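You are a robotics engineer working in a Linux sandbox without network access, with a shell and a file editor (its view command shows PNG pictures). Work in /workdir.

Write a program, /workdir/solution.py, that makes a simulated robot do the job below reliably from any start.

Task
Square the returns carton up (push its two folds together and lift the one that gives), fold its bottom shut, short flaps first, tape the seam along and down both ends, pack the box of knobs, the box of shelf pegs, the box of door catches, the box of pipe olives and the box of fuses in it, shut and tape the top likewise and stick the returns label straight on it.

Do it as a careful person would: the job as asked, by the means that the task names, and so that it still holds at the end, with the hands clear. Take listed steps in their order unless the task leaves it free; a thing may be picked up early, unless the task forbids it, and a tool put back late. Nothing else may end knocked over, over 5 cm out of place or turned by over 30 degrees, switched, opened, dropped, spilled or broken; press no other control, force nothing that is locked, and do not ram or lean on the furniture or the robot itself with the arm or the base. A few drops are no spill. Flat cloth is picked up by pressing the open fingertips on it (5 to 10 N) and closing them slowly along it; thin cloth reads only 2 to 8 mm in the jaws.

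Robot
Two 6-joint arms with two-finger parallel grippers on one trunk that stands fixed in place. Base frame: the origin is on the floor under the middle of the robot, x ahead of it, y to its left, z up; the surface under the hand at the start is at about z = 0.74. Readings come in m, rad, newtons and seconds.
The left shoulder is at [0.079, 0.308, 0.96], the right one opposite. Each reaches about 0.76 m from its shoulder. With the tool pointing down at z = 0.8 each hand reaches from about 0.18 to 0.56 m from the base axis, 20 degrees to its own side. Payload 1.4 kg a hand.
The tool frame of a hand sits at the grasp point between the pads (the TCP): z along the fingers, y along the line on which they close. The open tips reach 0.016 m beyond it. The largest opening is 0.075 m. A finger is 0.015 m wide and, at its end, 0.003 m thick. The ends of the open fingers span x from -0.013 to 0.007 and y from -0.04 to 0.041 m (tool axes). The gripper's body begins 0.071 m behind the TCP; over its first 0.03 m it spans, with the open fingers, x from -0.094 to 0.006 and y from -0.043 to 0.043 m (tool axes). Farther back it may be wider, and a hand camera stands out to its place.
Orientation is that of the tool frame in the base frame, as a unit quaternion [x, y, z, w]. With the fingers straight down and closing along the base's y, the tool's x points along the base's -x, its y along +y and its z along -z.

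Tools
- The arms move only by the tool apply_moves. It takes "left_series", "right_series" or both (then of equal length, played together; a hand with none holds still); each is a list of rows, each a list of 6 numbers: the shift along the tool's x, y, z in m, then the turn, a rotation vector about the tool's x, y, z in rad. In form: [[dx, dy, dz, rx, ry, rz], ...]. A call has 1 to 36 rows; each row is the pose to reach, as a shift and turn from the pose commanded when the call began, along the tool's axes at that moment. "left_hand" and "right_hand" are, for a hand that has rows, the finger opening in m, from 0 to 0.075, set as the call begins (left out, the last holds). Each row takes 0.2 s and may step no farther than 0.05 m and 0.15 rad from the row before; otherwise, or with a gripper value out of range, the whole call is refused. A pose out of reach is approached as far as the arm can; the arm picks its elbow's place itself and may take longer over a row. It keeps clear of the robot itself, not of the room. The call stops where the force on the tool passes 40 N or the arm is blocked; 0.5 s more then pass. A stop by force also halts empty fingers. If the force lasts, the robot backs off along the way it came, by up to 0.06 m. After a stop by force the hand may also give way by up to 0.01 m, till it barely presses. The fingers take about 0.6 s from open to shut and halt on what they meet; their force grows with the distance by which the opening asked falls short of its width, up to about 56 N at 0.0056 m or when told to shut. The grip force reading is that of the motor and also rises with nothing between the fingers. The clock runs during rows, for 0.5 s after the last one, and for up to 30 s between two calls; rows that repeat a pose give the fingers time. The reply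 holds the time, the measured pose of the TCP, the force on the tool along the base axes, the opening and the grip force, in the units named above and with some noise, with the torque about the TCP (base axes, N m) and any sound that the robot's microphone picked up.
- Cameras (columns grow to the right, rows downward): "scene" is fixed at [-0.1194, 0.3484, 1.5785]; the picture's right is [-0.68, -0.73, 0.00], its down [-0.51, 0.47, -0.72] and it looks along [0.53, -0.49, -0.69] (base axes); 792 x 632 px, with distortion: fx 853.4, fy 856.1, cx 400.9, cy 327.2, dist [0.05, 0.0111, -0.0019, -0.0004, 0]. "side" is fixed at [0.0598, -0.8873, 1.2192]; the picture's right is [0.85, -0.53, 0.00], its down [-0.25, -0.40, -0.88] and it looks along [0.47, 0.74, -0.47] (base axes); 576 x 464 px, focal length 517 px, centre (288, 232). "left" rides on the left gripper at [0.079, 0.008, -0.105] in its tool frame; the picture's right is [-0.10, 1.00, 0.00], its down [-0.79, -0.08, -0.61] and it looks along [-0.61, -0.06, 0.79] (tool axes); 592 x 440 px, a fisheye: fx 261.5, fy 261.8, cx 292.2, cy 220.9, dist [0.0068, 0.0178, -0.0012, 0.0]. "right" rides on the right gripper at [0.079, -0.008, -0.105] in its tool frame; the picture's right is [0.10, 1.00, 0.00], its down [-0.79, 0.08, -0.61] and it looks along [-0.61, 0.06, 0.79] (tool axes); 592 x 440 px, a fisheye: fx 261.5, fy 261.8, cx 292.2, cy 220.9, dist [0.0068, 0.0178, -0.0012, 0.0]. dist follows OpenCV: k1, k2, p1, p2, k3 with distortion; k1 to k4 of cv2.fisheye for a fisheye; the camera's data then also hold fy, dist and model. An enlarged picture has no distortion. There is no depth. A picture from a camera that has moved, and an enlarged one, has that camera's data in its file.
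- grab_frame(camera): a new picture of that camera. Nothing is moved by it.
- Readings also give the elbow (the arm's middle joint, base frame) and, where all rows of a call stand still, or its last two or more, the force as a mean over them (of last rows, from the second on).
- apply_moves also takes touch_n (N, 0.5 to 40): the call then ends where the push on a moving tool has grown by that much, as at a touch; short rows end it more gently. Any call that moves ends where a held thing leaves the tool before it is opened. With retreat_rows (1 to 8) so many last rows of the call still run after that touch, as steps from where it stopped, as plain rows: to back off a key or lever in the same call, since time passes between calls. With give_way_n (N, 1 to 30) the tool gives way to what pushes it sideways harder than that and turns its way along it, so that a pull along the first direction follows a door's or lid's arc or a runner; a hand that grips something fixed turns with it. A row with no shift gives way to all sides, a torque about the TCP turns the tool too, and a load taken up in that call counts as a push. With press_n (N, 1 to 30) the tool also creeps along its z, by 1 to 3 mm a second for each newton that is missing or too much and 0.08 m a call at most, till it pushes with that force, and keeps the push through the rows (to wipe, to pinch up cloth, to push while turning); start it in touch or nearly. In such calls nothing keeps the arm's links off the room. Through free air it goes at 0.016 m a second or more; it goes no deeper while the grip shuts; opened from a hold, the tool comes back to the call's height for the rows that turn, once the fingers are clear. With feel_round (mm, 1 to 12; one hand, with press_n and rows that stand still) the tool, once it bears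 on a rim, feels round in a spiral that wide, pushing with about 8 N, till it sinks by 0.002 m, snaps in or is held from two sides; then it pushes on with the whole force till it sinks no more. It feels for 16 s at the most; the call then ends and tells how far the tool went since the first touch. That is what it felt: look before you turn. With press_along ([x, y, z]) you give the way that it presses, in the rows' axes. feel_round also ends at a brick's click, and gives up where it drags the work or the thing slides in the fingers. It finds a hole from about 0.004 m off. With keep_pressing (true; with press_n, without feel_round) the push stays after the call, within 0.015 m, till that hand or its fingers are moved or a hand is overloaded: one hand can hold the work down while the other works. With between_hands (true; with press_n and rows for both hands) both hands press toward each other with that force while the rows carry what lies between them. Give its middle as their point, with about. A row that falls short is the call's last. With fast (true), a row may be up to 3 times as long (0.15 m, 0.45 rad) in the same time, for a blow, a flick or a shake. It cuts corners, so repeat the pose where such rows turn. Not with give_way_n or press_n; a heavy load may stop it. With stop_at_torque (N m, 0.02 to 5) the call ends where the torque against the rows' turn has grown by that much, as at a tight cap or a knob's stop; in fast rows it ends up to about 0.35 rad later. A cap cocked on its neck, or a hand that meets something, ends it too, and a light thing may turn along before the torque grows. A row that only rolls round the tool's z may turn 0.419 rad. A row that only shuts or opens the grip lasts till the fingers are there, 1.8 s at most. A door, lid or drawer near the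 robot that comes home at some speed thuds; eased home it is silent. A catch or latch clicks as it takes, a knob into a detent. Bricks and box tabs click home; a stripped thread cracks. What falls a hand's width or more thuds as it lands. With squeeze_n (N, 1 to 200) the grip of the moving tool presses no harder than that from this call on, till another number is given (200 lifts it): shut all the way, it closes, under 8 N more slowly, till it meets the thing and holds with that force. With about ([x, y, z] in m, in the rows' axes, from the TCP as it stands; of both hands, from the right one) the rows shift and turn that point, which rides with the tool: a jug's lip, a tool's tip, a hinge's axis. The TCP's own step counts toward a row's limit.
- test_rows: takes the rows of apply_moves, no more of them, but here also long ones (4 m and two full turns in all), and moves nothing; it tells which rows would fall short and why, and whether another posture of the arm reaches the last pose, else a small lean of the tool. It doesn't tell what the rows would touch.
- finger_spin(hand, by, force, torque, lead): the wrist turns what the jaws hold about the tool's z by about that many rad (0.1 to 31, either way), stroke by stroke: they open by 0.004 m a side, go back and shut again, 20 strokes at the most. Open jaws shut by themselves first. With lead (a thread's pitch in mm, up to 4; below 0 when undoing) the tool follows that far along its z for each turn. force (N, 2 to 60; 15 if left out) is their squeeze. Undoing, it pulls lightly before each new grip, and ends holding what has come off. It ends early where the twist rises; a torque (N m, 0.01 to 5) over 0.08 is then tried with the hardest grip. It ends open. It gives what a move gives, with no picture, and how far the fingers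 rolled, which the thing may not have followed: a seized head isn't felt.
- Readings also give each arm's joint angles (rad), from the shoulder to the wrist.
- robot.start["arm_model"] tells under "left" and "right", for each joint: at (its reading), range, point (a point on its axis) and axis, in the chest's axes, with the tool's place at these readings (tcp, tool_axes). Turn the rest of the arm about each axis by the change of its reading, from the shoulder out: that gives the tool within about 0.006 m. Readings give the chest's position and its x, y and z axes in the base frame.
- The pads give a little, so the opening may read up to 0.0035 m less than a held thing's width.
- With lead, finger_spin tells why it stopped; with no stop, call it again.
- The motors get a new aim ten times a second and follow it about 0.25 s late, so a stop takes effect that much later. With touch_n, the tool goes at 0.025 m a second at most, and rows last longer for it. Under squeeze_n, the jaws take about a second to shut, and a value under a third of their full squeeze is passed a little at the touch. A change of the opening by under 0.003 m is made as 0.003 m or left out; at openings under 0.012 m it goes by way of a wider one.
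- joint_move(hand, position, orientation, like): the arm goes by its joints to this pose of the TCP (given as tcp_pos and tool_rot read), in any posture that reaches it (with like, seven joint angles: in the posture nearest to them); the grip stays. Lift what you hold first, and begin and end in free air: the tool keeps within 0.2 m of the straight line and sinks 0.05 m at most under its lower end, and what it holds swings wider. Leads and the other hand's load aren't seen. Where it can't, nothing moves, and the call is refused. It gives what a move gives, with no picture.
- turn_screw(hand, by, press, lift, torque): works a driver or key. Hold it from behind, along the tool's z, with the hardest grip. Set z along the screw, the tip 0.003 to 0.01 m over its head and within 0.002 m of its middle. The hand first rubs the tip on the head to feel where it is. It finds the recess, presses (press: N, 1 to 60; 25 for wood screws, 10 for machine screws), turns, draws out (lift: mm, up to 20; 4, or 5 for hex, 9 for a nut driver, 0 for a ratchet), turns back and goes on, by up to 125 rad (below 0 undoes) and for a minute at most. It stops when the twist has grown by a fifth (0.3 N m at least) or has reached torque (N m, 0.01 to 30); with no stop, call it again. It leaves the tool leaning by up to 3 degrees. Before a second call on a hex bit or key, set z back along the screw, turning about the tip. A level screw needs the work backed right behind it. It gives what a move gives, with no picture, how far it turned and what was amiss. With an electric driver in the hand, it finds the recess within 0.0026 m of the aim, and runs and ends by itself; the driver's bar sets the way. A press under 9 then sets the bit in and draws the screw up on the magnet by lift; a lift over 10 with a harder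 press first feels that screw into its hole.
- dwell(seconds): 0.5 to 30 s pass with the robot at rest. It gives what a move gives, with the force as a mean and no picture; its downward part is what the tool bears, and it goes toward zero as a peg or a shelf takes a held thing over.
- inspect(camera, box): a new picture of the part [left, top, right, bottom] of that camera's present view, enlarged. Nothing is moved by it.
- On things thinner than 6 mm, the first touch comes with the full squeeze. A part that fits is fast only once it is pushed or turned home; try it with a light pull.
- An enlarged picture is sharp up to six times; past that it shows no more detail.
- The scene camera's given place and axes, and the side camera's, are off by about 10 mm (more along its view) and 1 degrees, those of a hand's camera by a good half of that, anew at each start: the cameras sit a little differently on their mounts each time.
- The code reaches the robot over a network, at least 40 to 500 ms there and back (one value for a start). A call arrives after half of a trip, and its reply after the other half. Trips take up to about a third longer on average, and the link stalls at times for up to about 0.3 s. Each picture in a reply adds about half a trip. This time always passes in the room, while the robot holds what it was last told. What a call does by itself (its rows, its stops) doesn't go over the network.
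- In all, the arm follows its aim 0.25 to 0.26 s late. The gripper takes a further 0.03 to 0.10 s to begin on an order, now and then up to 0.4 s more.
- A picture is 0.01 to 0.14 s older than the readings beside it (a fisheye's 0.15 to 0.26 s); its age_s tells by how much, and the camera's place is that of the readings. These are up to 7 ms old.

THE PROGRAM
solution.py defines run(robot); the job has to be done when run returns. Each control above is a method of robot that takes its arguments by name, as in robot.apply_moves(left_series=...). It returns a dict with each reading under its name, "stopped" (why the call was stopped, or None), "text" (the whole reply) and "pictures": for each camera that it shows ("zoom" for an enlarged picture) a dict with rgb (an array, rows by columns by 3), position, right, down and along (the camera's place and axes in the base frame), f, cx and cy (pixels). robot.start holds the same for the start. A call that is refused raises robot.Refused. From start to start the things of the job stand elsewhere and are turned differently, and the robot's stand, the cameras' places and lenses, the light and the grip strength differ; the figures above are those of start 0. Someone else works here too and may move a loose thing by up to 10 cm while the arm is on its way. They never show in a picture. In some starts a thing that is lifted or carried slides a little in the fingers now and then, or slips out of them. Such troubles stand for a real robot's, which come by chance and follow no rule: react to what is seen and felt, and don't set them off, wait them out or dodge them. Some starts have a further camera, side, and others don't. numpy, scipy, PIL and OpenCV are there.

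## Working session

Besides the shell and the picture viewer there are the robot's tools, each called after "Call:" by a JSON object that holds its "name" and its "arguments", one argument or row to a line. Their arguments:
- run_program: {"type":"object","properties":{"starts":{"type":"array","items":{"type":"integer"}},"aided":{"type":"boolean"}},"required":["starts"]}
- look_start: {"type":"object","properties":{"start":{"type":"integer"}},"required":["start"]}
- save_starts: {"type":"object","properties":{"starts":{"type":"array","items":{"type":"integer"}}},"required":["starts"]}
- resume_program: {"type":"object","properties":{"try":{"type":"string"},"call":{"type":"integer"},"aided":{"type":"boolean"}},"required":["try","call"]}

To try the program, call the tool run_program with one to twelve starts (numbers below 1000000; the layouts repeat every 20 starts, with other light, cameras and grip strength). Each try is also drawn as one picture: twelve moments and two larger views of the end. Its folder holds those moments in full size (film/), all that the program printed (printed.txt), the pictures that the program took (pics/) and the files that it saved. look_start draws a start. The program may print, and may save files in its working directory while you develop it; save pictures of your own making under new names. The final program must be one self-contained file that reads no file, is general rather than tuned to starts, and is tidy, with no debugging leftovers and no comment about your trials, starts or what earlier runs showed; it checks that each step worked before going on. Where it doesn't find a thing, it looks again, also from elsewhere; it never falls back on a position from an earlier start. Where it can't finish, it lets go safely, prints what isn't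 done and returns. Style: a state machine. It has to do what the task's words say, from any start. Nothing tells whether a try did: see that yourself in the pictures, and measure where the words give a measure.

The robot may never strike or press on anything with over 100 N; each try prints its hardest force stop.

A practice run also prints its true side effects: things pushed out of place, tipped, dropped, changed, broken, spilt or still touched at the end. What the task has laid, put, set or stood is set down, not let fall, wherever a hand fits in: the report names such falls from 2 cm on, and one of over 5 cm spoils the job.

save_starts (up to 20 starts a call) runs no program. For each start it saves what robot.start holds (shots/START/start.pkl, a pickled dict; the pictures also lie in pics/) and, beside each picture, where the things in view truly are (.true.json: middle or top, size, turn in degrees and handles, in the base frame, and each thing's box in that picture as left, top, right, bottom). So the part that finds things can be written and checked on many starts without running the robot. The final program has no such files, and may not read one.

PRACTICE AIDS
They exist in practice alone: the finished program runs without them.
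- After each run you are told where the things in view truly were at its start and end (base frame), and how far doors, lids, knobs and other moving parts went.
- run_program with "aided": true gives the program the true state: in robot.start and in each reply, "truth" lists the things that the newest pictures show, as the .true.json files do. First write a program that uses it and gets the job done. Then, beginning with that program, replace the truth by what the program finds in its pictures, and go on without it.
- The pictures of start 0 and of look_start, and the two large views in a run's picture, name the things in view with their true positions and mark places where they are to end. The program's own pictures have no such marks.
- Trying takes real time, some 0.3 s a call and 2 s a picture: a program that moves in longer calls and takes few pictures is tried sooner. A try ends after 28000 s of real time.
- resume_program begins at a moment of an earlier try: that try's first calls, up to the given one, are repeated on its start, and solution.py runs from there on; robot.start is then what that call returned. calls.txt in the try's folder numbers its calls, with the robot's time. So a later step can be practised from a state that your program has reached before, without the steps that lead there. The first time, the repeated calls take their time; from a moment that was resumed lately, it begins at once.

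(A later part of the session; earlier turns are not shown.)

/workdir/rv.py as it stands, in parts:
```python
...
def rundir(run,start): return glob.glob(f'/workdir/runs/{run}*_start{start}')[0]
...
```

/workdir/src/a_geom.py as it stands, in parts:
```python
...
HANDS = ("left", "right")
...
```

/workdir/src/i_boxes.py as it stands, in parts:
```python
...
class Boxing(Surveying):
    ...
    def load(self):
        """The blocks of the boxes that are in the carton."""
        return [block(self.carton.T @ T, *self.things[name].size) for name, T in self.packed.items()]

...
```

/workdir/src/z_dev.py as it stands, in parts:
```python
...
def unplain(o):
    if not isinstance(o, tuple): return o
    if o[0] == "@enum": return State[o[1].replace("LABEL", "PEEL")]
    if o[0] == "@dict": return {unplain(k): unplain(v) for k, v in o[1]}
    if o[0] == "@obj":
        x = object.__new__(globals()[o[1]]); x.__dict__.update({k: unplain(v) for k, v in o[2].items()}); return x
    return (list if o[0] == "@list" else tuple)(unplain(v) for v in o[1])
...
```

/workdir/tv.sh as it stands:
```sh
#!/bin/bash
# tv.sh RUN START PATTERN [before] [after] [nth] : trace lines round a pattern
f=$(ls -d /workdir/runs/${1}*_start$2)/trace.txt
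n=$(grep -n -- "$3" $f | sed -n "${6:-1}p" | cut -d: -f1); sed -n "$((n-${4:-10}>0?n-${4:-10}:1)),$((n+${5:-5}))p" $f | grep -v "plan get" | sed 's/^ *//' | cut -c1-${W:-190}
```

```bash
cd /workdir && cat src/g_bench.py src/i_boxes.py
```

```text
# ----------------------------------------------------------------------------
# What all steps share: looking, making way, picking up and putting down.
# ----------------------------------------------------------------------------
SURE = 0.66


class Moved(Trouble):
    """A thing is not where it was when the step was planned."""


def best(score, why, least=0.0):
    """The index of the best of some choices, if that is good enough."""
    k = int(np.argmax(score))
    note(f"  plan {why}: {score[k]:.4f} ({int((score > least).sum())} of {len(score)})")  # DEV
    if score[k] < least:
        raise Trouble(f"the arms can't {why}")
    return k


def hovering(T, by=0.06):
    """A tool drawn off its work, half up and half back."""
    return shifted(T, times(by, unit(Z - axis(T, 2))))


def over(T, by):
    """The same, but in the plane of the jaws."""
    up = Z - times(axis(T, 1) @ Z, axis(T, 1))
    return shifted(T, times(by, unit(up - axis(T, 2))))


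def gazes(target, distances):
    """Tool poses from which a hand's camera has a point in plain sight, beside the fingers."""
    azimuth, height, roll, far = choices(rad(np.arange(0, 360, 20)), rad([28, 42, 56, 70, 84]),
                                         rad(np.arange(0, 360, 30)), distances)
    ray = aimed(azimuth, math.pi / 2 - height, roll)
    return pose(target - times(far, ray[..., 2]), ray @ rot(X, rad(-22))) @ inv(HAND_CAMERA)


def downward(Q, poses):
    """The worth of looking from above."""
    return 3 * along(poses @ HAND_CAMERA, rot(X, rad(22))[:, 2]) @ -Z


class Bench(Motion):
    """The robot at its bench, and what it knows of the things there."""

    def __init__(self, robot):
        super().__init__(robot)
        self.things = {}
        self.holding = {}
        self.taken_from = {}

    @property
    def carton(self):
        return self.eyes.carton

    def whim(self, shape):
        """A little chance for the scores of some choices, so that a step that failed is tried another way."""
        tries = self.tries[self.state]
        return 0.002 * min(tries, 3) * np.random.default_rng(tries).random(shape)

    def enter(self, name, thing):
        """Notes where a thing lies."""
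        self.things[name] = thing
        self.room[name] = thing.bounds()

    def screens(self, *but):
        """What may hide a thing from a camera."""
        return self.blocks((*FIXTURES, "card", "unseen", *but))

    def swept(self, hand, poses, width=0.0):
        """The balls of an arm in all of some poses."""
        middles, radii = self.arms[hand].balls(self.arms[hand].linkage.inverse(poses.reshape(-1, 4, 4))[0], width)
        return middles.reshape(-1, 3), np.tile(radii, len(middles))

    def vantage(self, hand, target, other, distances=(0.3, 0.38, 0.46), worth=None, solid=()):
        """A pose near the present one from which to look at a point, clear of the other arm's balls.
        Where there is none, the hand's parking pose."""
        arm = self.arms[hand]
        poses = gazes(target, distances)
        room = self.rate(hand, poses, arm.width, solid=solid, held=arm.held, other=other)
        poses, room = poses[room > 0.01, 0], room[room > 0.01]
        if not len(poses):
            return PARKED[hand]
        Q = arm.linkage.inverse(poses)[0]
        score = 60 * np.minimum(room, 0.03) - 0.5 * joint_distance(Q, arm.joints) + 0.8 * axis(poses, 2) @ -Z
        score += 3 * np.minimum(SIDE[hand] * (origin(poses)[:, 1] - target[1]), 0.2)
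        return poses[np.argmax(score + (worth(Q, poses) if worth else 0))]

    def approach(self, hand, poses, width=None, margin=0.025, sweep=()):
        """Takes a hand to the first of some poses. Before that, the other arm gets out of the way of all
        of them, and of the blocks that the work will sweep through."""
        arm, idle, poses = self.arms[hand], self.arms[OTHER[hand]], poses.reshape(-1, 4, 4)
        widest, sweep = max(arm.width, width or 0), [(T, half + 0.02) for T, half in sweep]
        way = self.way(hand, poses[0], widest, None, margin / 2)
        middles, radii = self.swept(hand, poses if way is None else chained(arm.linkage.forward(way[::-3]), poses), widest)
        if gaps_of(idle.balls(), [*self.blocks(FIXTURES), *sweep], other=(middles, radii + 0.015)) < 0.01:
            aside = self.vantage(idle.hand, origin(self.carton.T), (middles, radii + 0.02), solid=sweep)
            blocked = self.ways({idle.hand: aside}, {idle.hand: idle.width}, margin) is None
            self.travel(PARKED if blocked else {idle.hand: aside})
        self.travel({hand: poses[0]}, None if width is None else {hand: width}, margin)

    def face(self, hand, points, normal, least):
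        """Takes a hand's camera to where it sees some points of a surface, near enough to its normal (a cosine)."""
        def worth(Q, poses):
            eyes = origin(poses @ HAND_CAMERA)
            return 10 * (np.minimum(unit(eyes - middle) @ normal, least) - screened(eyes[:, None], points, self.carton.blocks()).mean(1))

        middle = points.mean(0)
        self.travel({hand: self.vantage(hand, middle, self.arms[OTHER[hand]].balls(), (0.22, 0.28, 0.36), worth)})

    def stand_back(self, hands=HANDS):
        """Takes hands to where they see the carton."""
        def worth(Q, poses):
            """The arm is not to hide the carton from the scene camera."""
            middles, radii = self.arms[hand].balls(Q)
            return -2.5 * behind(origin(self.eyes.fixed["scene"].T), points, middles, radii).mean(-1)

        target, points, goals = origin(self.carton.T), corners(self.carton.blocks()[1::3] + self.carton.blocks()[::3]), {}
        for hand in hands:
            other = OTHER[hand]
            balls = self.swept(other, goals[other], OPEN) if other in goals else self.arms[other].balls()
            goals[hand] = self.vantage(hand, target, balls, worth=worth)
        self.travel(goals)

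    def views(self, P, hands=HANDS):
        """New views of some points, from the fixed cameras and from the hands that face them."""
        views = [self.eyes.take(name, P) for name in self.eyes.fixed]
        for arm in map(self.arms.get, hands):
            rays = unit(at(inv(arm.linkage.camera(arm.joints)), P))
            if np.mean((rays[:, 2] > 0.55) & (rays[:, 1] < 0.3)) > 0.15:
                views.append(self.eyes.take(arm.hand))
        return views

    def shapes(self):
        """The shapes that the carton may have come to."""
        return [self.carton]

    def watch(self, hands=HANDS):
        """Looks at the carton. Where it isn't as expected, searches for it, also in other shapes."""
        views, others = self.views(corners(self.carton.blocks()), hands), self.screens("carton")
        fit = self.eyes.fit(views, others)
        self.show("watch", views, fit)  # DEV
        if fit.share < 0.68:
            views = [self.eyes.take(name) for name in self.eyes.fixed] + [view for view in views if view.camera in HANDS]
            fit = self.seek(views, others, self.shapes(), fit)
        fit = self.unfold(views, others, fit)
        if fit.share < 0.5 or fit.count < 40:
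            raise Trouble("the carton isn't seen")
        self.eyes.believe(fit)
        for view, T in zip(views, fit.cameras):
            view.T = T
        self.views_seen = views

    def seek(self, views, others, shapes, fit):
        """The best fit of the carton in any of some shapes, anywhere near."""
        loose = carton_doubt(0.01, 0.06, 0.1, dict.fromkeys(range(4), 0.15), height=0.003)
        known = self.eyes.carton, self.eyes.cov.copy()
        for shape, reach, turn in [(shape, 0.14, 36) for shape in shapes] + [(shapes[0], 0.2, 88)]:
            if turn > 36 and fit.share > 0.6:
                break
            for guess in search(views[-3:], shape, reach, rad(np.arange(-turn, turn + 1, 4)), 3):
                self.eyes.expect(guess, loose)
                trial = self.eyes.fit(views, others, starts=(16, 4))
                if trial.evidence > fit.evidence + 10:
                    fit, known = trial, (guess, self.eyes.cov.copy())
            if fit.share > 0.85:
                break
        self.eyes.carton, self.eyes.cov = known
        self.show("seek", views, fit)  # DEV
        return fit

    def unfold(self, views, others, fit):
        """A better fit, where one of the upper flaps stands otherwise than it was thought to."""
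        met, carton = np.concatenate(fit.met), fit.thing
        for side in range(4):
            own = met[fit.part == 3 * side + 1]
            if len(own) < 6 or np.mean(own > 0.3) > 0.45:
                continue
            angles = rad(np.arange(-20, 116, 4))
            scores = [sum(evidence(Outline(view, carton.folded([side], angle), others).met(1.5)) for view in views)
                      for angle in angles]
            carton = carton.folded([side], angles[int(np.argmax(scores))])
        if max(abs(angle - fit.thing.flaps[key]) for key, angle in carton.flaps.items()) < rad(6):
            return fit
        known = self.eyes.carton, self.eyes.cov.copy()
        self.eyes.expect(carton, carton_doubt(0.004, 0.03, 0.03, dict.fromkeys(range(4), 0.06), height=0.002))
        trial = self.eyes.fit(views, others, starts=(8, 1))
        self.show("unfold", views, trial)  # DEV
        if trial.evidence > fit.evidence + 5:
            return trial
        self.eyes.carton, self.eyes.cov = known
        return fit

    def confirm_carton(self, hands=HANDS):
        """Looks at the carton once more before touching it."""
        before = self.carton.T
        self.eyes.loosen(carton_doubt(0.003, 0.015, 0.005))
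        self.watch(hands)
        distance, angle = gap(before, self.carton.T)
        if distance > 0.02 or angle > 0.15:
            raise Moved("the carton has moved")

    def find(self, name):
        """Searches the table for a thing, from one place after another."""
        thing, hunch = self.things[name], None
        middle = at(thing.T, thing.heart)
        self.room.pop(name, None)
        for reach, offset in ((0.15, None), (0.2, NOWHERE), (0.7, 0.15 * Y), (0.7, -0.15 * Y), (0.7, 0.1 * X)):
            if offset is not None:
                target = at(hunch.T, hunch.heart) if hunch else middle + offset
                hand = "left" if target[1] > -0.1 else "right"
                self.travel({hand: self.vantage(hand, target, self.arms[OTHER[hand]].balls(), (0.24, 0.3, 0.38), downward)})
            views = [self.eyes.take(camera) for camera in (*self.eyes.fixed, *HANDS)]
            spans = [np.clip(middle[i] + vec(-reach, reach), *limits) for i, limits in enumerate(self.table)]
            found, merit = self.eyes.locate(thing.postures(), views, *spans, self.screens())
            self.show("find " + name, views, self.eyes.last)  # DEV
            if merit > SURE or found and hunch and gap(found.T, hunch.T)[0] < 0.02:
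                return self.enter(name, found)
            hunch = found
        self.room[name] = thing.bounds()
        raise Trouble(f"the {name} can't be found")

    def confirm(self, name, hand):
        """Looks at a thing from close by, before it is touched or after it has been put down."""
        thing = self.things[name]
        views = self.views(corners(thing.bounds()), [hand])
        fit = self.eyes.refine(thing, views, doubt(0.005, 0.1), self.screens(name), starts=(30, 4, 1))
        self.show("confirm " + name, views, fit)  # DEV
        if fit.merit > 0.58:
            self.enter(name, fit.thing.placed(level(fit.thing.T, origin(thing.T)[2])))
        else:
            self.find(name)
        distance, angle = gap(thing.T, self.things[name].T)
        return distance < 0.02 and angle < 0.3

    def grasp(self, hand, name, grip, opening, skew=0.0):
        """Grips a thing with the tool at a pose in the thing's frame; a skewed grip turns it into line."""
        def place():
            return self.things[name].T @ pose(R=rot(Z, skew)) @ grip

        self.approach(hand, chained(over(place(), 0.07), place()), opening)
        arm = self.arms[hand]
        if not self.confirm(name, hand) or arm.linkage.inverse(over(place(), vec(0.04, 0)))[1].min() < 0:
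            raise Moved(f"the {name} isn't where it was thought to be")
        thing = self.things[name]
        self.taken_from.setdefault(name, thing.T)
        self.move({hand: over(place(), 0.04)})
        self.settle(hand)
        self.move({hand: place()}, speed=0.07)
        self.settle(hand)
        if norm(self.off_course(hand)) > 0.008:
            self.move({hand: over(place(), 0.05)})
            raise Trouble(f"the {hand} hand doesn't get down round the {name}")
        self.grip({hand: 0}, squeeze_n=thing.squeeze)
        across, size = np.abs(axis(grip, 1)), 2 * thing.bounds()[0][1]
        if not size[np.argmax(across)] - 0.008 < arm.width < across @ size + 0.008:
            raise Trouble(f"the {hand} hand has missed the {name}")
        balls = thing.balls()
        arm.take(thing.weight, at(inv(grip), thing.middle), np.column_stack([at(inv(grip), balls[:, :3]), balls[:, 3]]))
        self.holding[hand] = name, grip, arm.width
        del self.room[name]

    def pick(self, hand, name, grip, opening, skew=0.0):
        self.grasp(hand, name, grip, opening, skew)
        self.move({hand: over(self.arms[hand].goal, 0.05)})
        self.check_hold(hand)

    def check_hold(self, hand):
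        name, _, width = self.holding[hand]
        if self.arms[hand].width < width - 0.008:
            raise Slipped(f"the {name} has left the {hand} hand")

    def release(self, hand, place, opening):
        """Opens the hand where the thing that it holds has come to rest."""
        name = self.holding.pop(hand)[0]
        self.arms[hand].let_go()
        self.grip({hand: opening})
        self.enter(name, self.things[name].placed(place))

    def put(self, hand, place, opening):
        """Carries what a hand holds to a place on the table and leaves it there."""
        T = place @ self.holding[hand][1]
        self.approach(hand, chained(over(T, 0.05), T), margin=0.018)
        self.check_hold(hand)
        self.move({hand: chained(raised(T, 0.02), raised(T, 0.008))})
        self.leave(hand, place, opening)

    def leave(self, hand, place, opening):
        name, grip, _ = self.holding[hand]
        self.move({hand: raised(place @ grip, -0.003)}, speed=0.04)
        self.release(hand, place, opening)
        self.move({hand: over(place @ grip, vec(0.03, 0.07))}, speed=0.15, hold=1)
        self.confirm(name, hand)

    def free_places(self, thing, places, margin, but=(), also=()):
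        """At which of some places a thing stands on the table, with a margin to everything else."""
        P = at(places[:, None], spread(thing.placed(pose()).bounds()))
        foot = P[:, -25:]
        on = np.all([(foot[..., i] > low + 0.005) & (foot[..., i] < high - 0.005) for i, (low, high) in enumerate(self.table)], (0, 2))
        on[on] = off_blocks(P[on], [*self.blocks((*FIXTURES, *but)), *also]).min(1) > margin
        return on


# ----------------------------------------------------------------------------
# The small boxes: out of the way first, into the carton later.
# ----------------------------------------------------------------------------
ANY_LEAN, UPRIGHT = rad([0, 15, 28, 37, 44, 50, 55]), rad([0, 6, 12])
BITE = 0.018

# Three boxes go side by side and two on top of them, all in the middle of the carton, where the short
# flaps don't reach. For each: its place across the carton, the box under it, and the hand's lean off the wall.
STOWAGE = {"knobs": (0.051, None, rad(12)), "shelf pegs": (-0.003, None, 0.0), "door catches": (-0.054, None, rad(-13)),
           "pipe olives": (0.044, "knobs", rad(7)), "fuses": (-0.046, "door catches", rad(-8))}


def box_grips(box, leans, lengthwise=False, skews=(0,), stretch=(0,)):
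    """Tool poses in a box's frame, the skews that they are taken with, and the opening for them.
    A stretched grip takes the box nearer to its top and to the end that faces the hand."""
    yaw, lean, roll, skew, stretch = choices(vec(0, math.pi) + lengthwise * SHUT, leans, (0, math.pi), skews, stretch)
    keep = (((lean > 0) | (roll == 0)) & ((lean > 0.7) | (stretch == 0)))[:, 0]
    half = box.size[int(lengthwise)] / 2
    back = np.interp(stretch, (0, 1, 2), (0, half - 0.012, half + 0.003))
    p = times(box.size[2] / 2 - BITE + 0.006 * np.minimum(stretch, 1) + TIP[2] * np.cos(lean), Z) - times(back, heading(yaw))
    return pose(p, aimed(yaw, lean, roll))[keep], skew[keep], min(OPEN, box.size[1 - lengthwise] + 0.026)


def lean_of(T):
    return np.arccos(np.clip(-T[..., 2, 2], -1, 1))


class Boxing(Surveying):
    def rate_grips(self, hand, name, poses, opening, but=(), solid=()):
        """How well a hand can come down on a box in each of some poses."""
        return self.rate(hand, chained(hovering(poses, 0.06), poses), opening, ("table", name, *but), solid,
                         touched=self.room["table"])

    def ways_to_pick(self, hand, name, leans, plain=False):
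        """The best few ways for a hand to take a box, as (score, grip, opening, skew)."""
        box, ways = self.things[name], []
        for lengthwise in (False, True)[:1 if plain or box.size[0] > 0.066 else 2]:
            grips, skews, opening = box_grips(box, leans, lengthwise, rad([0, -12, 12] + [-24, 24] * (not lengthwise)),
                                              np.linspace(0, 2, 5))
            room = self.rate_grips(hand, name, box.T @ pose(R=rot(Z, skews)) @ grips, opening)
            cost = lean_of(grips) + 3 * np.abs(skews) + 3 * lengthwise + 60 * norm(origin(grips)[..., :2])
            score = np.minimum(room, 0.012) - 0.003 * cost[:, 0] + self.whim(len(room))
            ways += [(score[k], grips[k, 0], opening, skews[k, 0]) for k in np.flatnonzero(room > 0.001)]
        return sorted(ways, key=lambda way: -way[0])

    def reach_of(self, hand, name, places, leans, **room):
        """How well a hand could take a box from each of some places."""
        grips, _, opening = box_grips(self.things[name], leans)
        poses = (places[:, None, None] @ grips).reshape(-1, 1, 4, 4)
        return self.rate_grips(hand, name, poses, opening, **room).reshape(len(places), len(grips)).max(1)

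    def spots(self, name, margin, but, also=()):
        """Free places on the table for a box."""
        box, ((front, _), (right, left)) = self.things[name], self.table
        x, y, yaw = choices(np.arange(front + 0.03, 0.7, 0.02), np.arange(max(right, -0.6), left, 0.02), rad(np.arange(0, 180, 30)))
        places = lying(x, y, origin(box.T)[2], yaw)[:, 0]
        gun = [(T, half + 0.04) for T, half in self.room[GUN]]
        places = places[self.free_places(box, places, margin, but, [*also, *gun])]
        return np.random.default_rng(0).permutation(places)[:900]

    def ranks(self, name, places, **room):
        """For a box at each of some places: 3 if the right hand can take it upright, 2 if it can by leaning,
        1 if only the left hand can, else 0."""
        ranks = np.zeros(len(places))
        for rank, hand, leans in ((3, "right", UPRIGHT[:2]), (2, "right", ANY_LEAN[1:]), (1, "left", ANY_LEAN)):
            left = np.flatnonzero(ranks == 0)
            ranks[left[self.reach_of(hand, name, places[left], leans, **room) > 0.004]] = rank
        return ranks

    def plan_shuttle(self, name, places, worth):
        """The best way to take a box to one of some places with one hand, as (score, hand, way, place)."""
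        places, worth = places[worth > 0], worth[worth > 0] - 0.01 * gap(places[worth > 0], self.things[name].T)[0]
        places, worth = np.concatenate([places, places @ pose(R=rot(Z, math.pi))]), np.tile(worth, 2)
        plans = [(-1, None, None, None)]
        for hand in HANDS * bool(len(places)):
            for way in self.ways_to_pick(hand, name, ANY_LEAN)[:8]:
                room = self.rate_grips(hand, name, (places @ way[1])[:, None], way[2])
                score = np.where(room > 0.003, way[0] + np.minimum(room, 0.015) + worth + 0.1, -1)
                plans.append((score.max(), hand, way, places[np.argmax(score)]))
        return max(plans, key=lambda plan: plan[0])

    def shuttle(self, name, plan):
        _, hand, (_, grip, opening, skew), place = plan
        note(f"  shuttle {name} by {hand} lean {deg(lean_of(grip)):.0f} skew {deg(skew):.0f} to", origin(place).round(3), deg(yaw_of(axis(place, 0))).round())  # DEV
        self.pick(hand, name, grip, opening, skew)
        self.put(hand, place, opening)

    def loose_boxes(self):
        return [name for name in BOXES if name in self.room]

    def make_room(self, zone, opened, but=()):
        """Moves the boxes out of some blocks, to where they can be taken while the open carton stands as given."""
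        def in_the_way(name):
            later = self.ranks(name, self.things[name].T[None], but=["carton", *BOXES], solid=opened.blocks())
            return off_blocks(spread(self.room[name]), zone).min() < 0.004 or not later[0]

        for _ in range(2 * len(BOXES)):
            waiting = [name for name in self.loose_boxes() if name not in but and in_the_way(name)]
            if not waiting:
                return
            for margin, name in [(margin, name) for margin in (0.028, 0.016) for name in waiting]:
                places = self.spots(name, margin, [name], zone)
                ranks = self.ranks(name, places, but=["carton"], solid=opened.blocks())
                plan = self.plan_shuttle(name, places, 0.01 * ranks)
                if plan[0] > 0:
                    self.shuttle(name, plan)
                    break
            else:
                zone = zone + [block(self.things[name].T, 0.28, 0.28, 0.2) for name in waiting]
        raise Trouble(f"there is no way to move the {waiting[0]} aside")

    def slot(self, name):
        """Where a box is to lie, in the carton's frame."""
        across, under, _ = STOWAGE[name]
        floor = BOARD / 2 - HINGE[0] + (self.things[under].size[2] if under else 0)
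        return pose((0, across, floor + self.things[name].size[2] / 2))

    def load(self):
        """The blocks of the boxes that are in the carton."""
        return [block(self.carton.T @ T, *self.things[name].size) for name, T in self.packed.items()]

    def lowering(self, name, grip):
        """Rows of tool poses from over the flaps down to a box's place, and how awkward each row is."""
        across, _, lean = STOWAGE[name]
        size, slot = self.things[name].size, self.slot(name)
        half, pitch, outward = choices((0, math.pi), rad(np.linspace(-12, 12, 7)), rad([0, 8, 15]))
        sink = vec(0, 0.27, 0.55, 0.8, 1)
        lift = (size[1] * abs(math.sin(lean)) + size[0] * np.abs(np.sin(pitch))) / 2
        top = HINGE[1] + FLAP + size[2] / 2 + 0.022
        p = vec(0, np.interp(sink, (0, 0.55, 1), (0.3, 0.6, 1)) * across, top + sink * (origin(slot)[2] + lift - top))
        leans = lean * np.interp(sink, (0, 0.55, 1), (0, 0.45, 1)) + outward * np.interp(sink, (0, 0.55), (1, 0))
        return self.carton.T @ pose(p, rot(X, leans) @ rot(Y, pitch) @ rot(Z, half)) @ grip, (np.abs(pitch) + 0.2 * outward)[:, 0]

    def plan_packing(self, name, ways):
        """The best of some ways to take a box such that the right hand can set it in the carton, or None."""
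        plans = []
        for way in ways[:16]:
            poses, awkward = self.lowering(name, way[1])
            room = self.rate("right", poses, self.things[name].size[1], gripped=self.carton.blocks(), but=["carton"])
            score = np.where(room > -0.008, way[0] + np.minimum(room, 0.005) - 0.03 * awkward + 0.1, -1)
            plans.append((score.max(), way, int(np.argmax(score)), room[np.argmax(score)]))
        plan = max(plans, key=lambda plan: plan[0], default=(-1,))
        note("  packing", name, round(plan[0], 4), plan[2:])  # DEV
        return plan[1:3] if plan[0] > 0 else None

    def relay(self, name):
        """Brings a box to where the right hand can take it upright, or at least take it at all."""
        places = self.spots(name, 0.025, [name], [(T, half + 0.02) for T, half in self.room["carton"]])
        ranks = self.ranks(name, places)
        near = norm(origin(places) - SHOULDER["right"])
        within_reach = bool(self.ways_to_pick("right", name, ANY_LEAN))
        plan = self.plan_shuttle(name, places, (ranks > 1 + within_reach) * (0.03 * ranks - 0.05 * np.abs(near - 0.46)))
        if plan[0] > 0:
            self.shuttle(name, plan)
        else:
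            self.make_room([block(self.things[name].T, 0.28, 0.28, 0.2)], self.carton, [name])

    def pack(self, name):
        """Sets one box in its place in the carton."""
        for relays in range(4):
            plan = self.plan_packing(name, self.ways_to_pick("right", name, UPRIGHT, plain=True))
            if plan is not None:
                break
            if relays == 3:
                raise Trouble(f"the right hand can't pack the {name}")
            self.relay(name)
        (_, grip, opening, skew), k = plan
        self.pick("right", name, grip, opening, skew)
        self.approach("right", self.lowering(name, grip)[0][k], margin=0.018)
        self.confirm_carton()
        self.check_hold("right")
        poses, width = self.lowering(name, grip)[0][k], self.things[name].size[1]
        self.move({"right": chained(poses[:-1], between(poses[-2], poses[-1], 0.6))})
        self.settle("right")
        self.move({"right": raised(poses[-1], -0.003)}, speed=0.04, hold=1)
        short = origin(self.arms["right"].now)[2] - origin(poses[-1])[2]
        note(f"  {name} short by {short:.4f}")  # DEV
        if short > 0.016:
            self.move({"right": poses[::-1]})
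            raise Trouble(f"the {name} has met something in the carton")
        self.release("right", self.carton.T @ self.slot(name), width + 0.007)
        del self.room[name]
        self.packed[name] = self.slot(name)
        self.move({"right": chained(backed(poses[-1], 0.025), poses[-3::-1])})
        self.check_packed(name)

    def look_inside(self, box):
        """A view of the place in the carton where a box should lie, and what may hide it there."""
        self.face("right", corners(box.blocks())[1::2], Z, 0.97)
        return [self.eyes.take("right")], [*self.carton.blocks(), *self.load()]

    def check_packed(self, name):
        """Sees how a box has come to lie in the carton."""
        box = self.things[name].placed(self.carton.T @ self.packed.pop(name))
        views, hiding = self.look_inside(box)
        fit = self.eyes.refine(box, views, doubt(0.005, 0.08, 0.003, 0.03), hiding, starts=(16, 1))
        self.show(f"packed {name}", views, fit)  # DEV
        self.packed[name] = inv(self.carton.T) @ (fit.thing.T if fit.share > 0.4 else box.T)
        if fit.share < 0.15:
            self.find(name)

    def find(self, name):
        """A box that isn't on the table, and was last over the carton, has gone into it."""
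        x, y, _ = at(inv(self.carton.T), origin(self.things[name].T))
        try:
            super().find(name)
            self.packed.pop(name, None)
        except Trouble:
            if name not in BOXES or self.state is not State.PACK or max(abs(x) - LENGTH / 2, abs(y) - WIDTH / 2) > 0.03:
                raise
            del self.room[name]
            self.packed.setdefault(name, self.slot(name))
```

```bash
cd /workdir && (SEED=1 STOP=PACK python3 mock.py 5 1 3 0 > tmp/m1.txt 2>&1 &) ; S='s/share \([0-9.]*\).* p \[\(.*\)\] wall.*yaw \(.*\) up/\1 [\2] yaw \3/'; W=200 ./tv.sh 062 125 "TROUBLE CLEAR" 9 0 1 | sed "$S"; echo; W=200 ./tv.sh 062 125 "TROUBLE CLEAR" 9 0 2 | sed "$S"; echo;  W=200 ./tv.sh 062 112 "TROUBLE CLEAR" 9 0 2 | sed "$S"; echo; W=200 ./tv.sh 062 112 "TROUBLE PACK" 9 0 1 | sed "$S"; echo;  W=200 ./tv.sh 062 134 "TROUBLE CLEAR" 9 0 1 | sed "$S"; echo;  W=200 ./tv.sh 062 134 "TROUBLE PACK" 9 0 1 | sed "$S"
```

```text
site [ 0.448 -0.155  0.74 ] -54.0 0.0
shuttle pipe olives by right lean 37 skew 12 to [0.275 0.18  0.756] 180.0
[33] t=54.5 r p=[628,-242,866] e=[0,0,0] a=0 F=[0,-1,0] w=75
[34] t=56.6 r p=[620,-27,839] e=[1,2,6] a=1 F=[-4,-3,0] w=75
see confirm pipe olives [37] sc+si+ri share 0.95 m 1.01 n 38 0.95 p [ 0.63  -0.007  0.755] yaw 131.2 TRUE [0.635, -0.014, 0.756] 130.0 0
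[38] t=58.0 r p=[619,-21,803] e=[-4,-4,-1] a=1 F=[-4,-2,-1] w=75
[39] t=59.0 r p=[625,-16,806] e=[2,1,1] a=1 F=[-6,-3,0] w=75
[40] t=60.3 r p=[639,-4,780] e=[9,3,14] a=3 F=[-4,-2,1] w=75
[41] t=61.7 r p=[612,-20,798] e=[-8,-1,-16] a=2 F=[3,2,0] w=75
!!! TROUBLE CLEAR the right hand doesn't get down round the pipe olives

[70] t=95.9 l p=[532,-14,833] e=[-2,-1,1] a=0 F=[-4,5,0] w=66
see confirm fuses [73] sc+si+le share 1.00 m 1.05 n 28 1.00 p [ 0.546 -0.007  0.754] yaw 1.5 TRUE [0.548, -0.008, 0.754] 1.0 0
[74] t=97.2 l p=[532,-9,794] e=[-5,2,-9] a=1 F=[0,0,0] w=66
[75] t=98.2 l p=[539,-11,803] e=[1,0,0] a=0 F=[-2,2,-1] w=66
[76] t=99.3 l p=[548,-7,775] e=[2,0,11] a=1 F=[-3,3,0] w=66
[77] t=100.3 l p=[551,-8,774] e=[5,-1,10] a=1 F=[-4,4,2] w=66
[78] t=101.2 l p=[551,-9,774] e=[4,-2,10] a=1 F=[-2,3,3] w=66
[79] t=102.2 l p=[546,-9,756] e=[0,-1,-8] a=0 F=[-4,1,5] w=66
[80] t=103.4 l p=[530,-11,787] e=[-5,2,-25] a=2 F=[0,1,0] w=66
!!! TROUBLE CLEAR the left hand doesn't get down round the fuses

shuttle fuses by right lean 44 skew -24 to [ 0.695 -0.22   0.754] 30.0
[118] t=210.3 r p=[672,-201,835] e=[-1,2,3] a=0 F=[-5,0,0] w=65
see confirm fuses [120] sc+ri share 0.67 m 0.82 n 60 0.55/0.86 p [ 0.704 -0.167  0.753] yaw 77.6 TRUE [0.711, -0.164, 0.754] -100.0 0
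[121] t=213.2 r p=[679,-200,806] e=[1,2,2] a=0 F=[-8,-1,0] w=65
[122] t=214.5 r p=[678,-204,802] e=[-1,-2,-3] a=1 F=[2,0,1] w=65
[123] t=215.9 r p=[674,-203,795] e=[-5,-1,-10] a=1 F=[3,0,-1] w=65
[124] t=217.2 r p=[681,-202,809] e=[3,0,4] a=1 F=[5,0,0] w=65
[125] t=218.9 r p=[695,-189,782] e=[8,1,15] a=2 F=[-6,-1,1] w=65
[126] t=220.6 r p=[676,-206,823] e=[0,-1,9] a=0 F=[-4,1,0] w=65
!!! TROUBLE CLEAR the right hand doesn't get down round the fuses

see confirm door catches [636] sc+le share 0.84 m 0.94 n 44 0.84 p [0.373 0.063 0.757] yaw -118.8 TRUE [0.378, 0.064, 0.757] 61.0 0
packing door catches 0.1132 (30, np.float64(0.0021143672536310942))
[637] t=1123.5 l p=[245,72,949] e=[-2,1,-1] a=0 F=[2,-1,1] w=66
[638] t=1128.6 r p=[370,62,848] e=[-3,-1,6] a=1 F=[2,1,0] w=66
see confirm door catches [640] sc+ri share 0.75 m 0.88 n 44 0.75 p [0.376 0.066 0.756] yaw -118.4 TRUE [0.378, 0.064, 0.757] 61.0 0
[641] t=1131.3 r p=[373,65,815] e=[-3,-1,3] a=1 F=[3,3,1] w=66
[642] t=1132.7 r p=[371,58,790] e=[-5,-8,-22] a=3 F=[1,2,0] w=66
[643] t=1134.2 r p=[371,58,755] e=[-4,-8,-17] a=2 F=[2,3,3] w=66
[644] t=1135.8 r p=[373,59,805] e=[-3,-7,-17] a=2 F=[-4,-4,1] w=66
!!! TROUBLE PACK the right hand doesn't get down round the door catches

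[116] t=151.2 l p=[464,280,885] e=[-1,-1,0] a=0 F=[-1,-1,0] w=55
see find fuses [120] sc+si+le+ri share 0.43 m 0.63 n 28 0.43 p [0.526 0.212 0.773] yaw 62.2 TRUE [0.504, 0.222, 0.754] 150.0 0
[121] t=154.5 l p=[505,263,890] e=[-1,0,3] a=1 F=[-3,2,0] w=55
see find fuses [125] sc+si+le+ri share 0.55 m 0.74 n 20 0.55 p [0.5   0.216 0.76 ] yaw 150.0 TRUE [0.504, 0.222, 0.754] 150.0 0
[126] t=161.2 l p=[485,224,821] e=[-2,0,-2] a=1 F=[2,1,-1] w=55
[127] t=162.2 l p=[485,222,822] e=[-2,-2,-1] a=1 F=[1,-1,-1] w=55
[128] t=163.5 l p=[501,215,788] e=[1,-2,2] a=1 F=[-1,1,0] w=55
[129] t=164.5 l p=[502,215,787] e=[2,-1,1] a=1 F=[-1,0,1] w=55
[130] t=168.7 l p=[503,215,788] e=[3,-1,2] a=1 F=[0,0,0] w=0
!!! TROUBLE CLEAR the left hand has missed the fuses

see confirm fuses [636] sc+si+le share 0.50 m 0.62 n 36 0.50 p [0.5   0.219 0.76 ] yaw 149.5 TRUE [0.504, 0.222, 0.754] 150.0 0
[637] t=822.3 l p=[500,218,821] e=[0,-1,3] a=0 F=[1,-1,1] w=56
[638] t=823.3 l p=[501,219,815] e=[2,0,-3] a=0 F=[-3,0,0] w=56
[639] t=824.3 l p=[502,218,815] e=[2,0,-3] a=0 F=[2,0,1] w=56
[640] t=825.5 l p=[500,219,776] e=[1,0,-2] a=0 F=[2,-1,1] w=56
[641] t=826.4 l p=[499,219,773] e=[-1,0,-5] a=0 F=[2,0,0] w=56
[642] t=827.4 l p=[497,219,773] e=[-2,0,-5] a=1 F=[1,-1,-1] w=56
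[643] t=828.4 l p=[498,220,776] e=[-1,1,-2] a=0 F=[1,1,-1] w=56
[644] t=830.8 l p=[500,220,778] e=[0,1,0] a=0 F=[2,-1,0] w=39/13
!!! TROUBLE PACK the left hand has missed the fuses
```

```bash
cd /workdir && ls runs/062_start112 | head -40 | tr '\n' ' '; head -3 runs/062_start112/calls.txt | cut -c1-200; grep -n "FRICTION_LAG\|STIFFNESS =" src/*.py | cut -c1-200; cat src/a_geom.py | sed -n 1,30p; ls src; grep -n "def note" -A28 src/*.py | cut -c1-220 | head -60
```

```text
calls.txt cp_0000_SURVEY.pkl cp_0040_CLEAR.pkl cp_0082_CLEAR.pkl cp_0132_CLEAR.pkl cp_0257_SQUARE.pkl cp_0279_STAND.pkl cp_0296_BOTTOM_SHORT.pkl cp_0340_BOTTOM_LONG.pkl cp_0382_BOTTOM_TAPE.pkl cp_0525_TURN.pkl cp_0545_PACK.pkl cp_0600_PACK.pkl cp_0620_PACK.pkl cp_0651_PACK.pkl cp_0673_PACK.pkl cp_0722_PACK.pkl film film.png pics printed.txt see solution.py survey.pkl trace.txt 1 0.3 s grab_frame
2 5.6 s apply_moves
3 7.1 s dwell
src/a_geom.py:189:STIFFNESS = vec(80, 80, 80, 10, 10, 10)
src/a_geom.py:190:FRICTION_LAG = vec(4, 10, 10, 7, 7, 5) / 1000
src/c_motion.py:88:        return np.clip(loaded + FRICTION_LAG * trends + self.trim, JOINT_LOW, JOINT_HIGH)
"""Makes up the returns carton, packs it, tapes it shut and labels it.

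The job is a state machine (class Job, at the end). Each state looks, acts and checks its result.
"""
import enum
import math
import pickle, re, os, glob, time  # DEV

import cv2
import numpy as np
from scipy import ndimage
from scipy.linalg import block_diag
from scipy.spatial.transform import Rotation


class Trouble(Exception):
    """A step did not work."""


def note(*a):  # DEV
    with open("trace.txt", "a") as f:  # DEV
        print(*a, file=f)  # DEV


# ----------------------------------------------------------------------------
# Geometry. A pose is a 4x4 matrix in the base frame. Most functions also take arrays of their arguments.
# ----------------------------------------------------------------------------
X, Y, Z = np.eye(3)
NOWHERE = np.zeros(3)
rad = np.radians
a_geom.py
b_room.py
c_motion.py
d_things.py
e_sight.py
f_eyes.py
g_bench.py
h_survey.py
i_boxes.py
j_carton.py
k_tape.py
l_label.py
m_job.py
z_dev.py
src/a_geom.py:20:def note(*a):  # DEV
src/a_geom.py-21-    with open("trace.txt", "a") as f:  # DEV
src/a_geom.py-22-        print(*a, file=f)  # DEV
src/a_geom.py-23-
src/a_geom.py-24-
src/a_geom.py-25-# ----------------------------------------------------------------------------
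src/a_geom.py-26-# Geometry. A pose is a 4x4 matrix in the base frame. Most functions also take arrays of their arguments.
src/a_geom.py-27-# ----------------------------------------------------------------------------
src/a_geom.py-28-X, Y, Z = np.eye(3)
src/a_geom.py-29-NOWHERE = np.zeros(3)
src/a_geom.py-30-rad = np.radians
src/a_geom.py-31-deg = np.degrees
src/a_geom.py-32-
src/a_geom.py-33-
src/a_geom.py-34-def vec(*a):
src/a_geom.py-35-    return np.stack(np.broadcast_arrays(*a), -1).astype(float)
src/a_geom.py-36-
src/a_geom.py-37-
src/a_geom.py-38-def times(s, v):
src/a_geom.py-39-    """Vectors v scaled by numbers s."""
src/a_geom.py-40-    return np.asarray(s, float)[..., None] * v
src/a_geom.py-41-
src/a_geom.py-42-
src/a_geom.py-43-def norm(v):
src/a_geom.py-44-    return np.linalg.norm(v, axis=-1)
src/a_geom.py-45-
src/a_geom.py-46-
src/a_geom.py-47-def unit(v):
src/a_geom.py-48-    return times(1 / (norm(v) + 1e-12), v)
```

```bash
cd /workdir && cat rv.py | head -40; sed -n 180,275p src/a_geom.py
```

```text
"""review helpers: from rv import *; job,views,fit=see('051',5,'0036')"""
import sys,os,glob,pickle
sys.path.insert(0,'/workdir')
exec(''.join(open(f).read() for f in sorted(glob.glob('/workdir/src/*.py'))))
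def note(*a): print(*a)
class R0:
    Refused=Exception
def rundir(run,start): return glob.glob(f'/workdir/runs/{run}*_start{start}')[0]
def see(run,start,call,k=0):
    f=sorted(glob.glob(f'{rundir(run,start)}/see/{int(call):04d}_*.pkl'))[k]
    d=pickle.load(open(f,'rb'));job=revive(d['job'],R0());views=unplain(d['views'])
    for v,im in zip(views,d['images']):
        v.rgb=cv2.imdecode(im,1);v.tone=np.log(cv2.GaussianBlur(v.rgb.astype(np.float32),(0,0),0.7)+8)@TONES
    return job,views,unplain(d['fit'])
def cp(run,start,call): return revive(pickle.load(open(glob.glob(f'{rundir(run,start)}/cp_{int(call):04d}_*')[0],'rb'))['job'],R0())
def tile(ims,cols,w=520,out='/workdir/tmp/a.png'):
    ims=[cv2.resize(i,(w,int(w*ims[0].shape[0]/ims[0].shape[1])),interpolation=cv2.INTER_AREA if i.shape[1]>w else cv2.INTER_CUBIC) for i in ims]
    ims+=[0*ims[0]]*(-len(ims)%cols)
    cv2.imwrite(out,np.vstack([np.hstack(ims[i:i+cols]) for i in range(0,len(ims),cols)])[:,:,::-1])
def mark(im,uv,c=(0,255,0),s=1,o=(0,0),r=2):
    for p in np.reshape(uv,(-1,2)): cv2.circle(im,tuple((((p-o+0.5)*s-0.5)*16).astype(int).tolist()),int(16*r),c,-1,cv2.LINE_AA,4)
def pic(run,start,call):
    d=rundir(run,start);calls=[int(l.split()[0]) for l in open(d+'/calls.txt') if 'grab_frame' in l or 'inspect' in l]
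    fs=sorted(glob.glob(d+'/pics/*.png'),key=lambda f:int(os.path.basename(f).split('_')[0]))[-len(calls):]
    return cv2.imread(fs[calls.index(call)])[:,:,::-1].copy()
# counted alike for both arms.
# ----------------------------------------------------------------------------
HANDS = ("left", "right")
OTHER = {"left": "right", "right": "left"}
SHOULDER = {"left": vec(0.06, 0.3, 0.96), "right": vec(0.06, -0.3, 0.96)}
SHOULDER_OUT, UPPER_ARM, FOREARM, FOREARM_BEND, WRIST_LINK = 0.02, 0.264, 0.2522, 0.2401, 0.074
WRIST_TO_TCP = vec(0.044, 0, 0.1663)
JOINT_LOW = vec(-2.58, -1.535, 0.34, -1.535, -1.42, -2.059)
JOINT_HIGH = vec(2.58, 2.059, 3.054, 1.535, 1.42, 2.059)
STIFFNESS = vec(80, 80, 80, 10, 10, 10)
FRICTION_LAG = vec(4, 10, 10, 7, 7, 5) / 1000
OPEN = 0.075
TIP = vec(0, 0, 0.016)
HAND_CAMERA = pose((0.079, 0, -0.105), axes(vec(-0.61, 0, 0.79), x=Y))

HAND_BALLS = np.array([(-0.044, 0, -0.166, 0.036), (-0.044, 0, -0.128, 0.034), (-0.044, 0, -0.092, 0.036),
                       (0.085, 0, -0.115, 0.022), (0.05, 0, -0.11, 0.011), (0.02, 0, -0.105, 0.011)]
                      + [(x, y, -0.083, 0.02) for x in (-0.076, -0.012) for y in (-0.026, 0.026)])
FINGER_BALLS = np.repeat([(-0.052, 0.01, -0.056, 0.018), (-0.032, 0.008, -0.036, 0.014), (-0.01, 0.01, -0.052, 0.016),
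                          (-0.008, 0.007, -0.026, 0.012), (-0.006, 0.004, -0.006, 0.009), (-0.003, 0.002, 0.009, 0.007)],
                         2, axis=0)
FOREARM_BALLS = np.array([(0.027, y, 0.051, 0.05) for y in (-0.035, 0.035)]
                         + [(x, 0, 0.06, 0.036) for x in (0.086, 0.12, 0.155, 0.19)] + [(0.245, 0, 0.06, 0.048)])
FORE, BODY, CAMERA, FINGERS, TIPS = (slice(*s) for s in ((6, 13), (15, 25), (18, 21), (25, 37), (31, 37)))
NO_BALLS = np.zeros((0, 4))


def own_weight(Q):
    """The torques that an arm's weight puts on its joints."""
    _, upper, elbow, wrist, sway, _ = np.moveaxis(Q, -1, 0)
    pitch = upper + elbow + wrist
    at_wrist = (0.93 + 0.57 * np.cos(sway)) * np.sin(pitch)
    at_elbow = at_wrist + 5 * np.sin(upper + elbow - FOREARM_BEND)
    return vec(0, at_elbow + 8.3 * np.sin(upper), at_elbow, at_wrist, 0.57 * np.sin(sway) * np.cos(pitch), 0)


class Linkage:
    """Where an arm truly is for its joints' readings. Its errors are those of its stand (a shift and a tilt),
    of its six readings and of its camera's mount (a shift and a turn along the tool's axes), and how much
    its large and its small joints give beyond their motors."""

    def __init__(self, hand, errors=np.zeros(19)):
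        self.base = pose(SHOULDER[hand] + errors[:3], rot((*errors[3:5], 0)))
        self.offset, self.mount, self.give = errors[5:11], errors[11:17], np.repeat(errors[17:], 3)

    def sag(self, Q):
        return self.offset + self.give / STIFFNESS * own_weight(Q)

    def chain(self, Q):
        """A point on each joint's axis, the axes, and the tool's pose."""
        q = np.moveaxis(Q + self.sag(Q), -1, 0)
        B = self.base[:3, :3]
        out, across, up = heading(q[0]) @ B.T, heading(q[0] + math.pi / 2) @ B.T, B[:, 2]

        def link(angle):
            return times(np.sin(angle), out) + times(np.cos(angle), up)

        pitch = q[1] + q[2] + q[3]
        shoulder = origin(self.base) + SHOULDER_OUT * out
        elbow = shoulder + UPPER_ARM * link(q[1])
        wrist = elbow + FOREARM * link(q[1] + q[2] - FOREARM_BEND)
        ahead, under = link(pitch), link(pitch + math.pi / 2)
        centre = wrist + WRIST_LINK * ahead
        z = times(np.cos(q[4]), ahead) - times(np.sin(q[4]), across)
        side = np.cross(z, under)
        x = times(np.cos(q[5]), under) + times(np.sin(q[5]), side)
        R = columns(x, np.cross(z, x), z)
        points = np.stack(np.broadcast_arrays(origin(self.base), shoulder, elbow, wrist, centre, centre), -2)
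        turns = np.stack(np.broadcast_arrays(up, across, across, across, under, z), -2)
        return points, turns, pose(centre + R @ WRIST_TO_TCP, R)

    def forward(self, Q):
        return self.chain(Q)[2]

    def torques(self, Q, wrench):
        """The joints' torques for a force and a torque at the TCP."""
        points, turns, T = self.chain(Q)
        force, torque = wrench[..., None, :3], wrench[..., None, 3:]
        return dot(turns, torque + np.cross(origin(T)[..., None, :] - points, force))

    def inverse(self, T):
        """Elbow-up readings for a tool pose, and how far (rad) they stay from their limits."""
        T = inv(self.base) @ T
        cx, cy, cz = np.moveaxis(at(T, -WRIST_TO_TCP), -1, 0)
        yaw = np.arctan2(cy, cx)
        out = times(np.cos(yaw), T[..., 0, :3]) + times(np.sin(yaw), T[..., 1, :3])
        across = times(np.cos(yaw), T[..., 1, :3]) - times(np.sin(yaw), T[..., 0, :3])
        pitch = (np.arctan2(out[..., 2], T[..., 2, 2]) + 0.5) % (2 * math.pi) - 0.5
        r = np.hypot(cx, cy) - SHOULDER_OUT - WRIST_LINK * np.sin(pitch)
        h = cz - WRIST_LINK * np.cos(pitch)
        cos_bend = (r * r + h * h - UPPER_ARM ** 2 - FOREARM ** 2) / (2 * UPPER_ARM * FOREARM)
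        bend = np.arccos(np.clip(cos_bend, -1, 1))
        upper = np.arctan2(r, h) - np.arctan2(FOREARM * np.sin(bend), UPPER_ARM + FOREARM * np.cos(bend))
        Q = vec(yaw, upper, bend + FOREARM_BEND, pitch - upper - bend - FOREARM_BEND,
                np.arcsin(np.clip(-across[..., 2], -1, 1)), np.arctan2(across[..., 0], across[..., 1]))
        Q = Q - self.sag(Q - self.sag(Q - self.offset))
```

```bash
cd /workdir && cat > tmp/f1.py <<'EOF'
from rv import *
for s in (100,125,106,128,131,112,134,121,103,124,113):
    D={h:[] for h in HANDS}
    for f in sorted(glob.glob(rundir('062',s)+'/see/*.pkl')):
        j=unplain(pickle.load(open(f,'rb'))['job'])
        for h,a in j.arms.items():
            if a.weight==0 and not a.wrench.any(): D[h].append(np.r_[a.sent-a.readings,a.trend,a.readings])
    for h in HANDS:
        A=np.unique(np.array(D[h]).round(3),axis=0);lag,tr=A[:,:6]*1000,A[:,6:12]
        o=''
        for k in range(6):
            p,m=lag[tr[:,k]>.9,k],lag[tr[:,k]<-.9,k]
            o+=f" | {np.median(p):3.0f}~{np.std(p):2.0f} {np.median(m):3.0f}~{np.std(m):2.0f}"
        print(s,h[0],len(A),o)
EOF
./py tmp/f1.py 2>&1 | tail -24; cat tmp/m1.txt; grep -h "^  taping" tmp/mock/{5,1,3,0}/trace.txt
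```

```text
100 l 58  |   3~ 4  -5~ 3 |  10~ 6 -11~ 4 |   6~ 3 -12~ 9 |   7~ 7  -6~ 7 |   9~ 5  -8~ 3 |   6~ 4  -7~ 4
100 r 52  |   4~ 3  -3~ 5 |  10~ 6  -8~ 9 |   6~ 8 -10~ 9 |   9~ 5  -1~ 6 |   8~ 3  -4~ 5 |   6~ 4  -5~ 3
125 l 41  |   6~ 3  -4~ 3 |  15~ 7  -8~ 5 |   2~ 7 -19~13 |   8~ 8  -5~ 6 |   9~ 4  -7~ 3 |   6~ 4 -10~ 3
125 r 39  |   4~ 3  -6~ 2 |  10~ 8 -14~ 6 |   8~ 7  -5~15 |   4~ 8  -6~ 5 |   8~ 3  -5~ 4 |   5~ 3  -6~ 3
106 l 50  |   7~ 3  -3~ 3 |  14~ 6 -14~ 8 |  10~11 -11~ 9 |   9~ 7  -2~ 8 |  12~ 3  -6~ 5 |   7~ 5  -4~ 2
106 r 48  |   4~ 8  -5~ 3 |   8~10 -13~ 6 |  12~ 9 -11~31 |   6~15  -7~ 5 |   9~ 6  -9~ 4 |   6~ 6  -9~ 4
128 l 86  |   3~ 4  -2~ 3 |  12~ 7 -14~ 6 |  14~ 6  -8~11 |   5~ 8 -11~10 |   9~ 4  -7~ 4 |   4~ 4  -6~ 4
128 r 77  |   6~ 5  -4~ 5 |  14~ 9 -13~ 6 |   6~ 9 -10~14 |   8~ 8  -4~ 7 |   8~ 4  -6~ 7 |   7~ 5  -7~ 5
131 l 86  |   4~ 2  -3~ 3 |  12~ 5  -9~ 4 |   6~ 3 -13~ 7 |   8~ 6  -7~ 5 |   9~ 3  -6~ 5 |   7~ 3  -7~ 3
131 r 77  |   4~ 4  -4~ 3 |  11~ 4 -11~ 5 |   7~ 5 -12~ 6 |   9~ 5  -7~ 4 |   7~ 5  -7~ 4 |   4~ 4  -6~ 3
112 l 82  |   1~ 3  -3~ 3 |   9~ 6 -12~ 5 |   1~ 8 -12~ 9 |   8~ 8  -3~ 9 |   7~ 4  -8~ 2 |   6~ 5  -3~ 7
112 r 81  |   5~ 4   0~ 3 |  20~13 -12~ 9 |   3~ 9 -22~23 |  10~12  -6~ 5 |  10~ 3  -5~ 3 |   8~ 5  -4~ 4
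134 l 97  |   5~ 2  -4~ 3 |  12~ 7 -11~ 4 |  10~ 7 -11~11 |   8~ 7  -8~ 9 |  10~ 4  -6~ 4 |   5~ 4  -6~ 4
134 r 89  |   5~ 3  -4~ 4 |  13~ 8 -13~ 5 |   9~ 8 -10~12 |   8~ 8  -4~ 7 |  10~ 3 -10~ 3 |   6~ 4  -7~ 5
121 l 41  |   2~ 2  -3~ 2 |  16~ 6 -11~ 4 |   2~ 4 -17~ 9 |   7~ 8 -10~ 7 |   7~ 3  -5~ 3 |   6~ 3  -4~ 3
121 r 39  |   4~ 2  -4~ 2 |  11~ 4 -10~ 6 |   8~ 5 -10~ 5 |   8~ 5  -5~ 5 |   5~ 3  -6~ 3 |   6~ 3  -5~ 2
103 l 83  |   3~ 4  -0~ 2 |  15~ 7  -7~ 4 |   5~ 7 -14~ 9 |   8~ 8  -7~ 7 |  11~ 5  -7~ 3 |   5~ 4  -6~ 4
103 r 73  |   4~ 3  -3~ 3 |  15~ 8  -9~ 5 |   4~ 6 -14~14 |   6~ 7  -4~ 6 |   9~ 3  -6~ 4 |   8~ 4  -7~ 3
124 l 84  |   3~ 3  -1~ 4 |  16~ 4  -9~ 6 |   1~ 8 -12~ 8 |   6~ 8  -8~ 9 |   9~ 4  -9~ 5 |   4~ 5  -7~ 5
124 r 74  |   5~ 3  -4~ 3 |  10~ 8 -10~ 6 |   5~ 7 -14~13 |  11~ 6  -6~ 6 |   7~ 3  -8~ 3 |   6~ 3  -8~ 4
113 l 46  |   2~ 3  -2~ 3 |  11~ 7 -12~ 4 |   4~ 9 -13~11 |  11~ 7  -4~12 |   8~ 3  -8~ 2 |   6~ 4  -7~ 4
113 r 44  |   1~ 4  -3~ 3 |  15~ 9 -12~ 7 |   8~ 9 -14~16 |   4~13  -1~10 |   7~ 4  -7~ 3 |   3~ 4  -6~ 3
5 1 3   taping [105] [35] 0.015 | 0.021 [-0.07  0.  ] [ 0.42 -0.   -0.91] | 0.016 [-0.06   0.064] [ 0.66 -0.68 -0.31] | 0.011 [-0.07   0.048] [ 0.65 -0.68 -0.34]
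  taping [105] [30] 0.028 | 0.024 [-0.07  0.  ] [ 0.5   0.   -0.87] | 0.019 [-0.1    0.064] [ 0.71 -0.64 -0.31] | 0.004 [-0.07   0.048] [ 0.7  -0.63 -0.34]
  taping [105] [35] 0.014 | 0.019 [-0.05 -0.  ] [ 0.5  -0.   -0.87] | 0.017 [-0.1    0.064] [ 0.77 -0.56 -0.31] | 0.006 [-0.07   0.048] [ 0.65 -0.68 -0.34]
```

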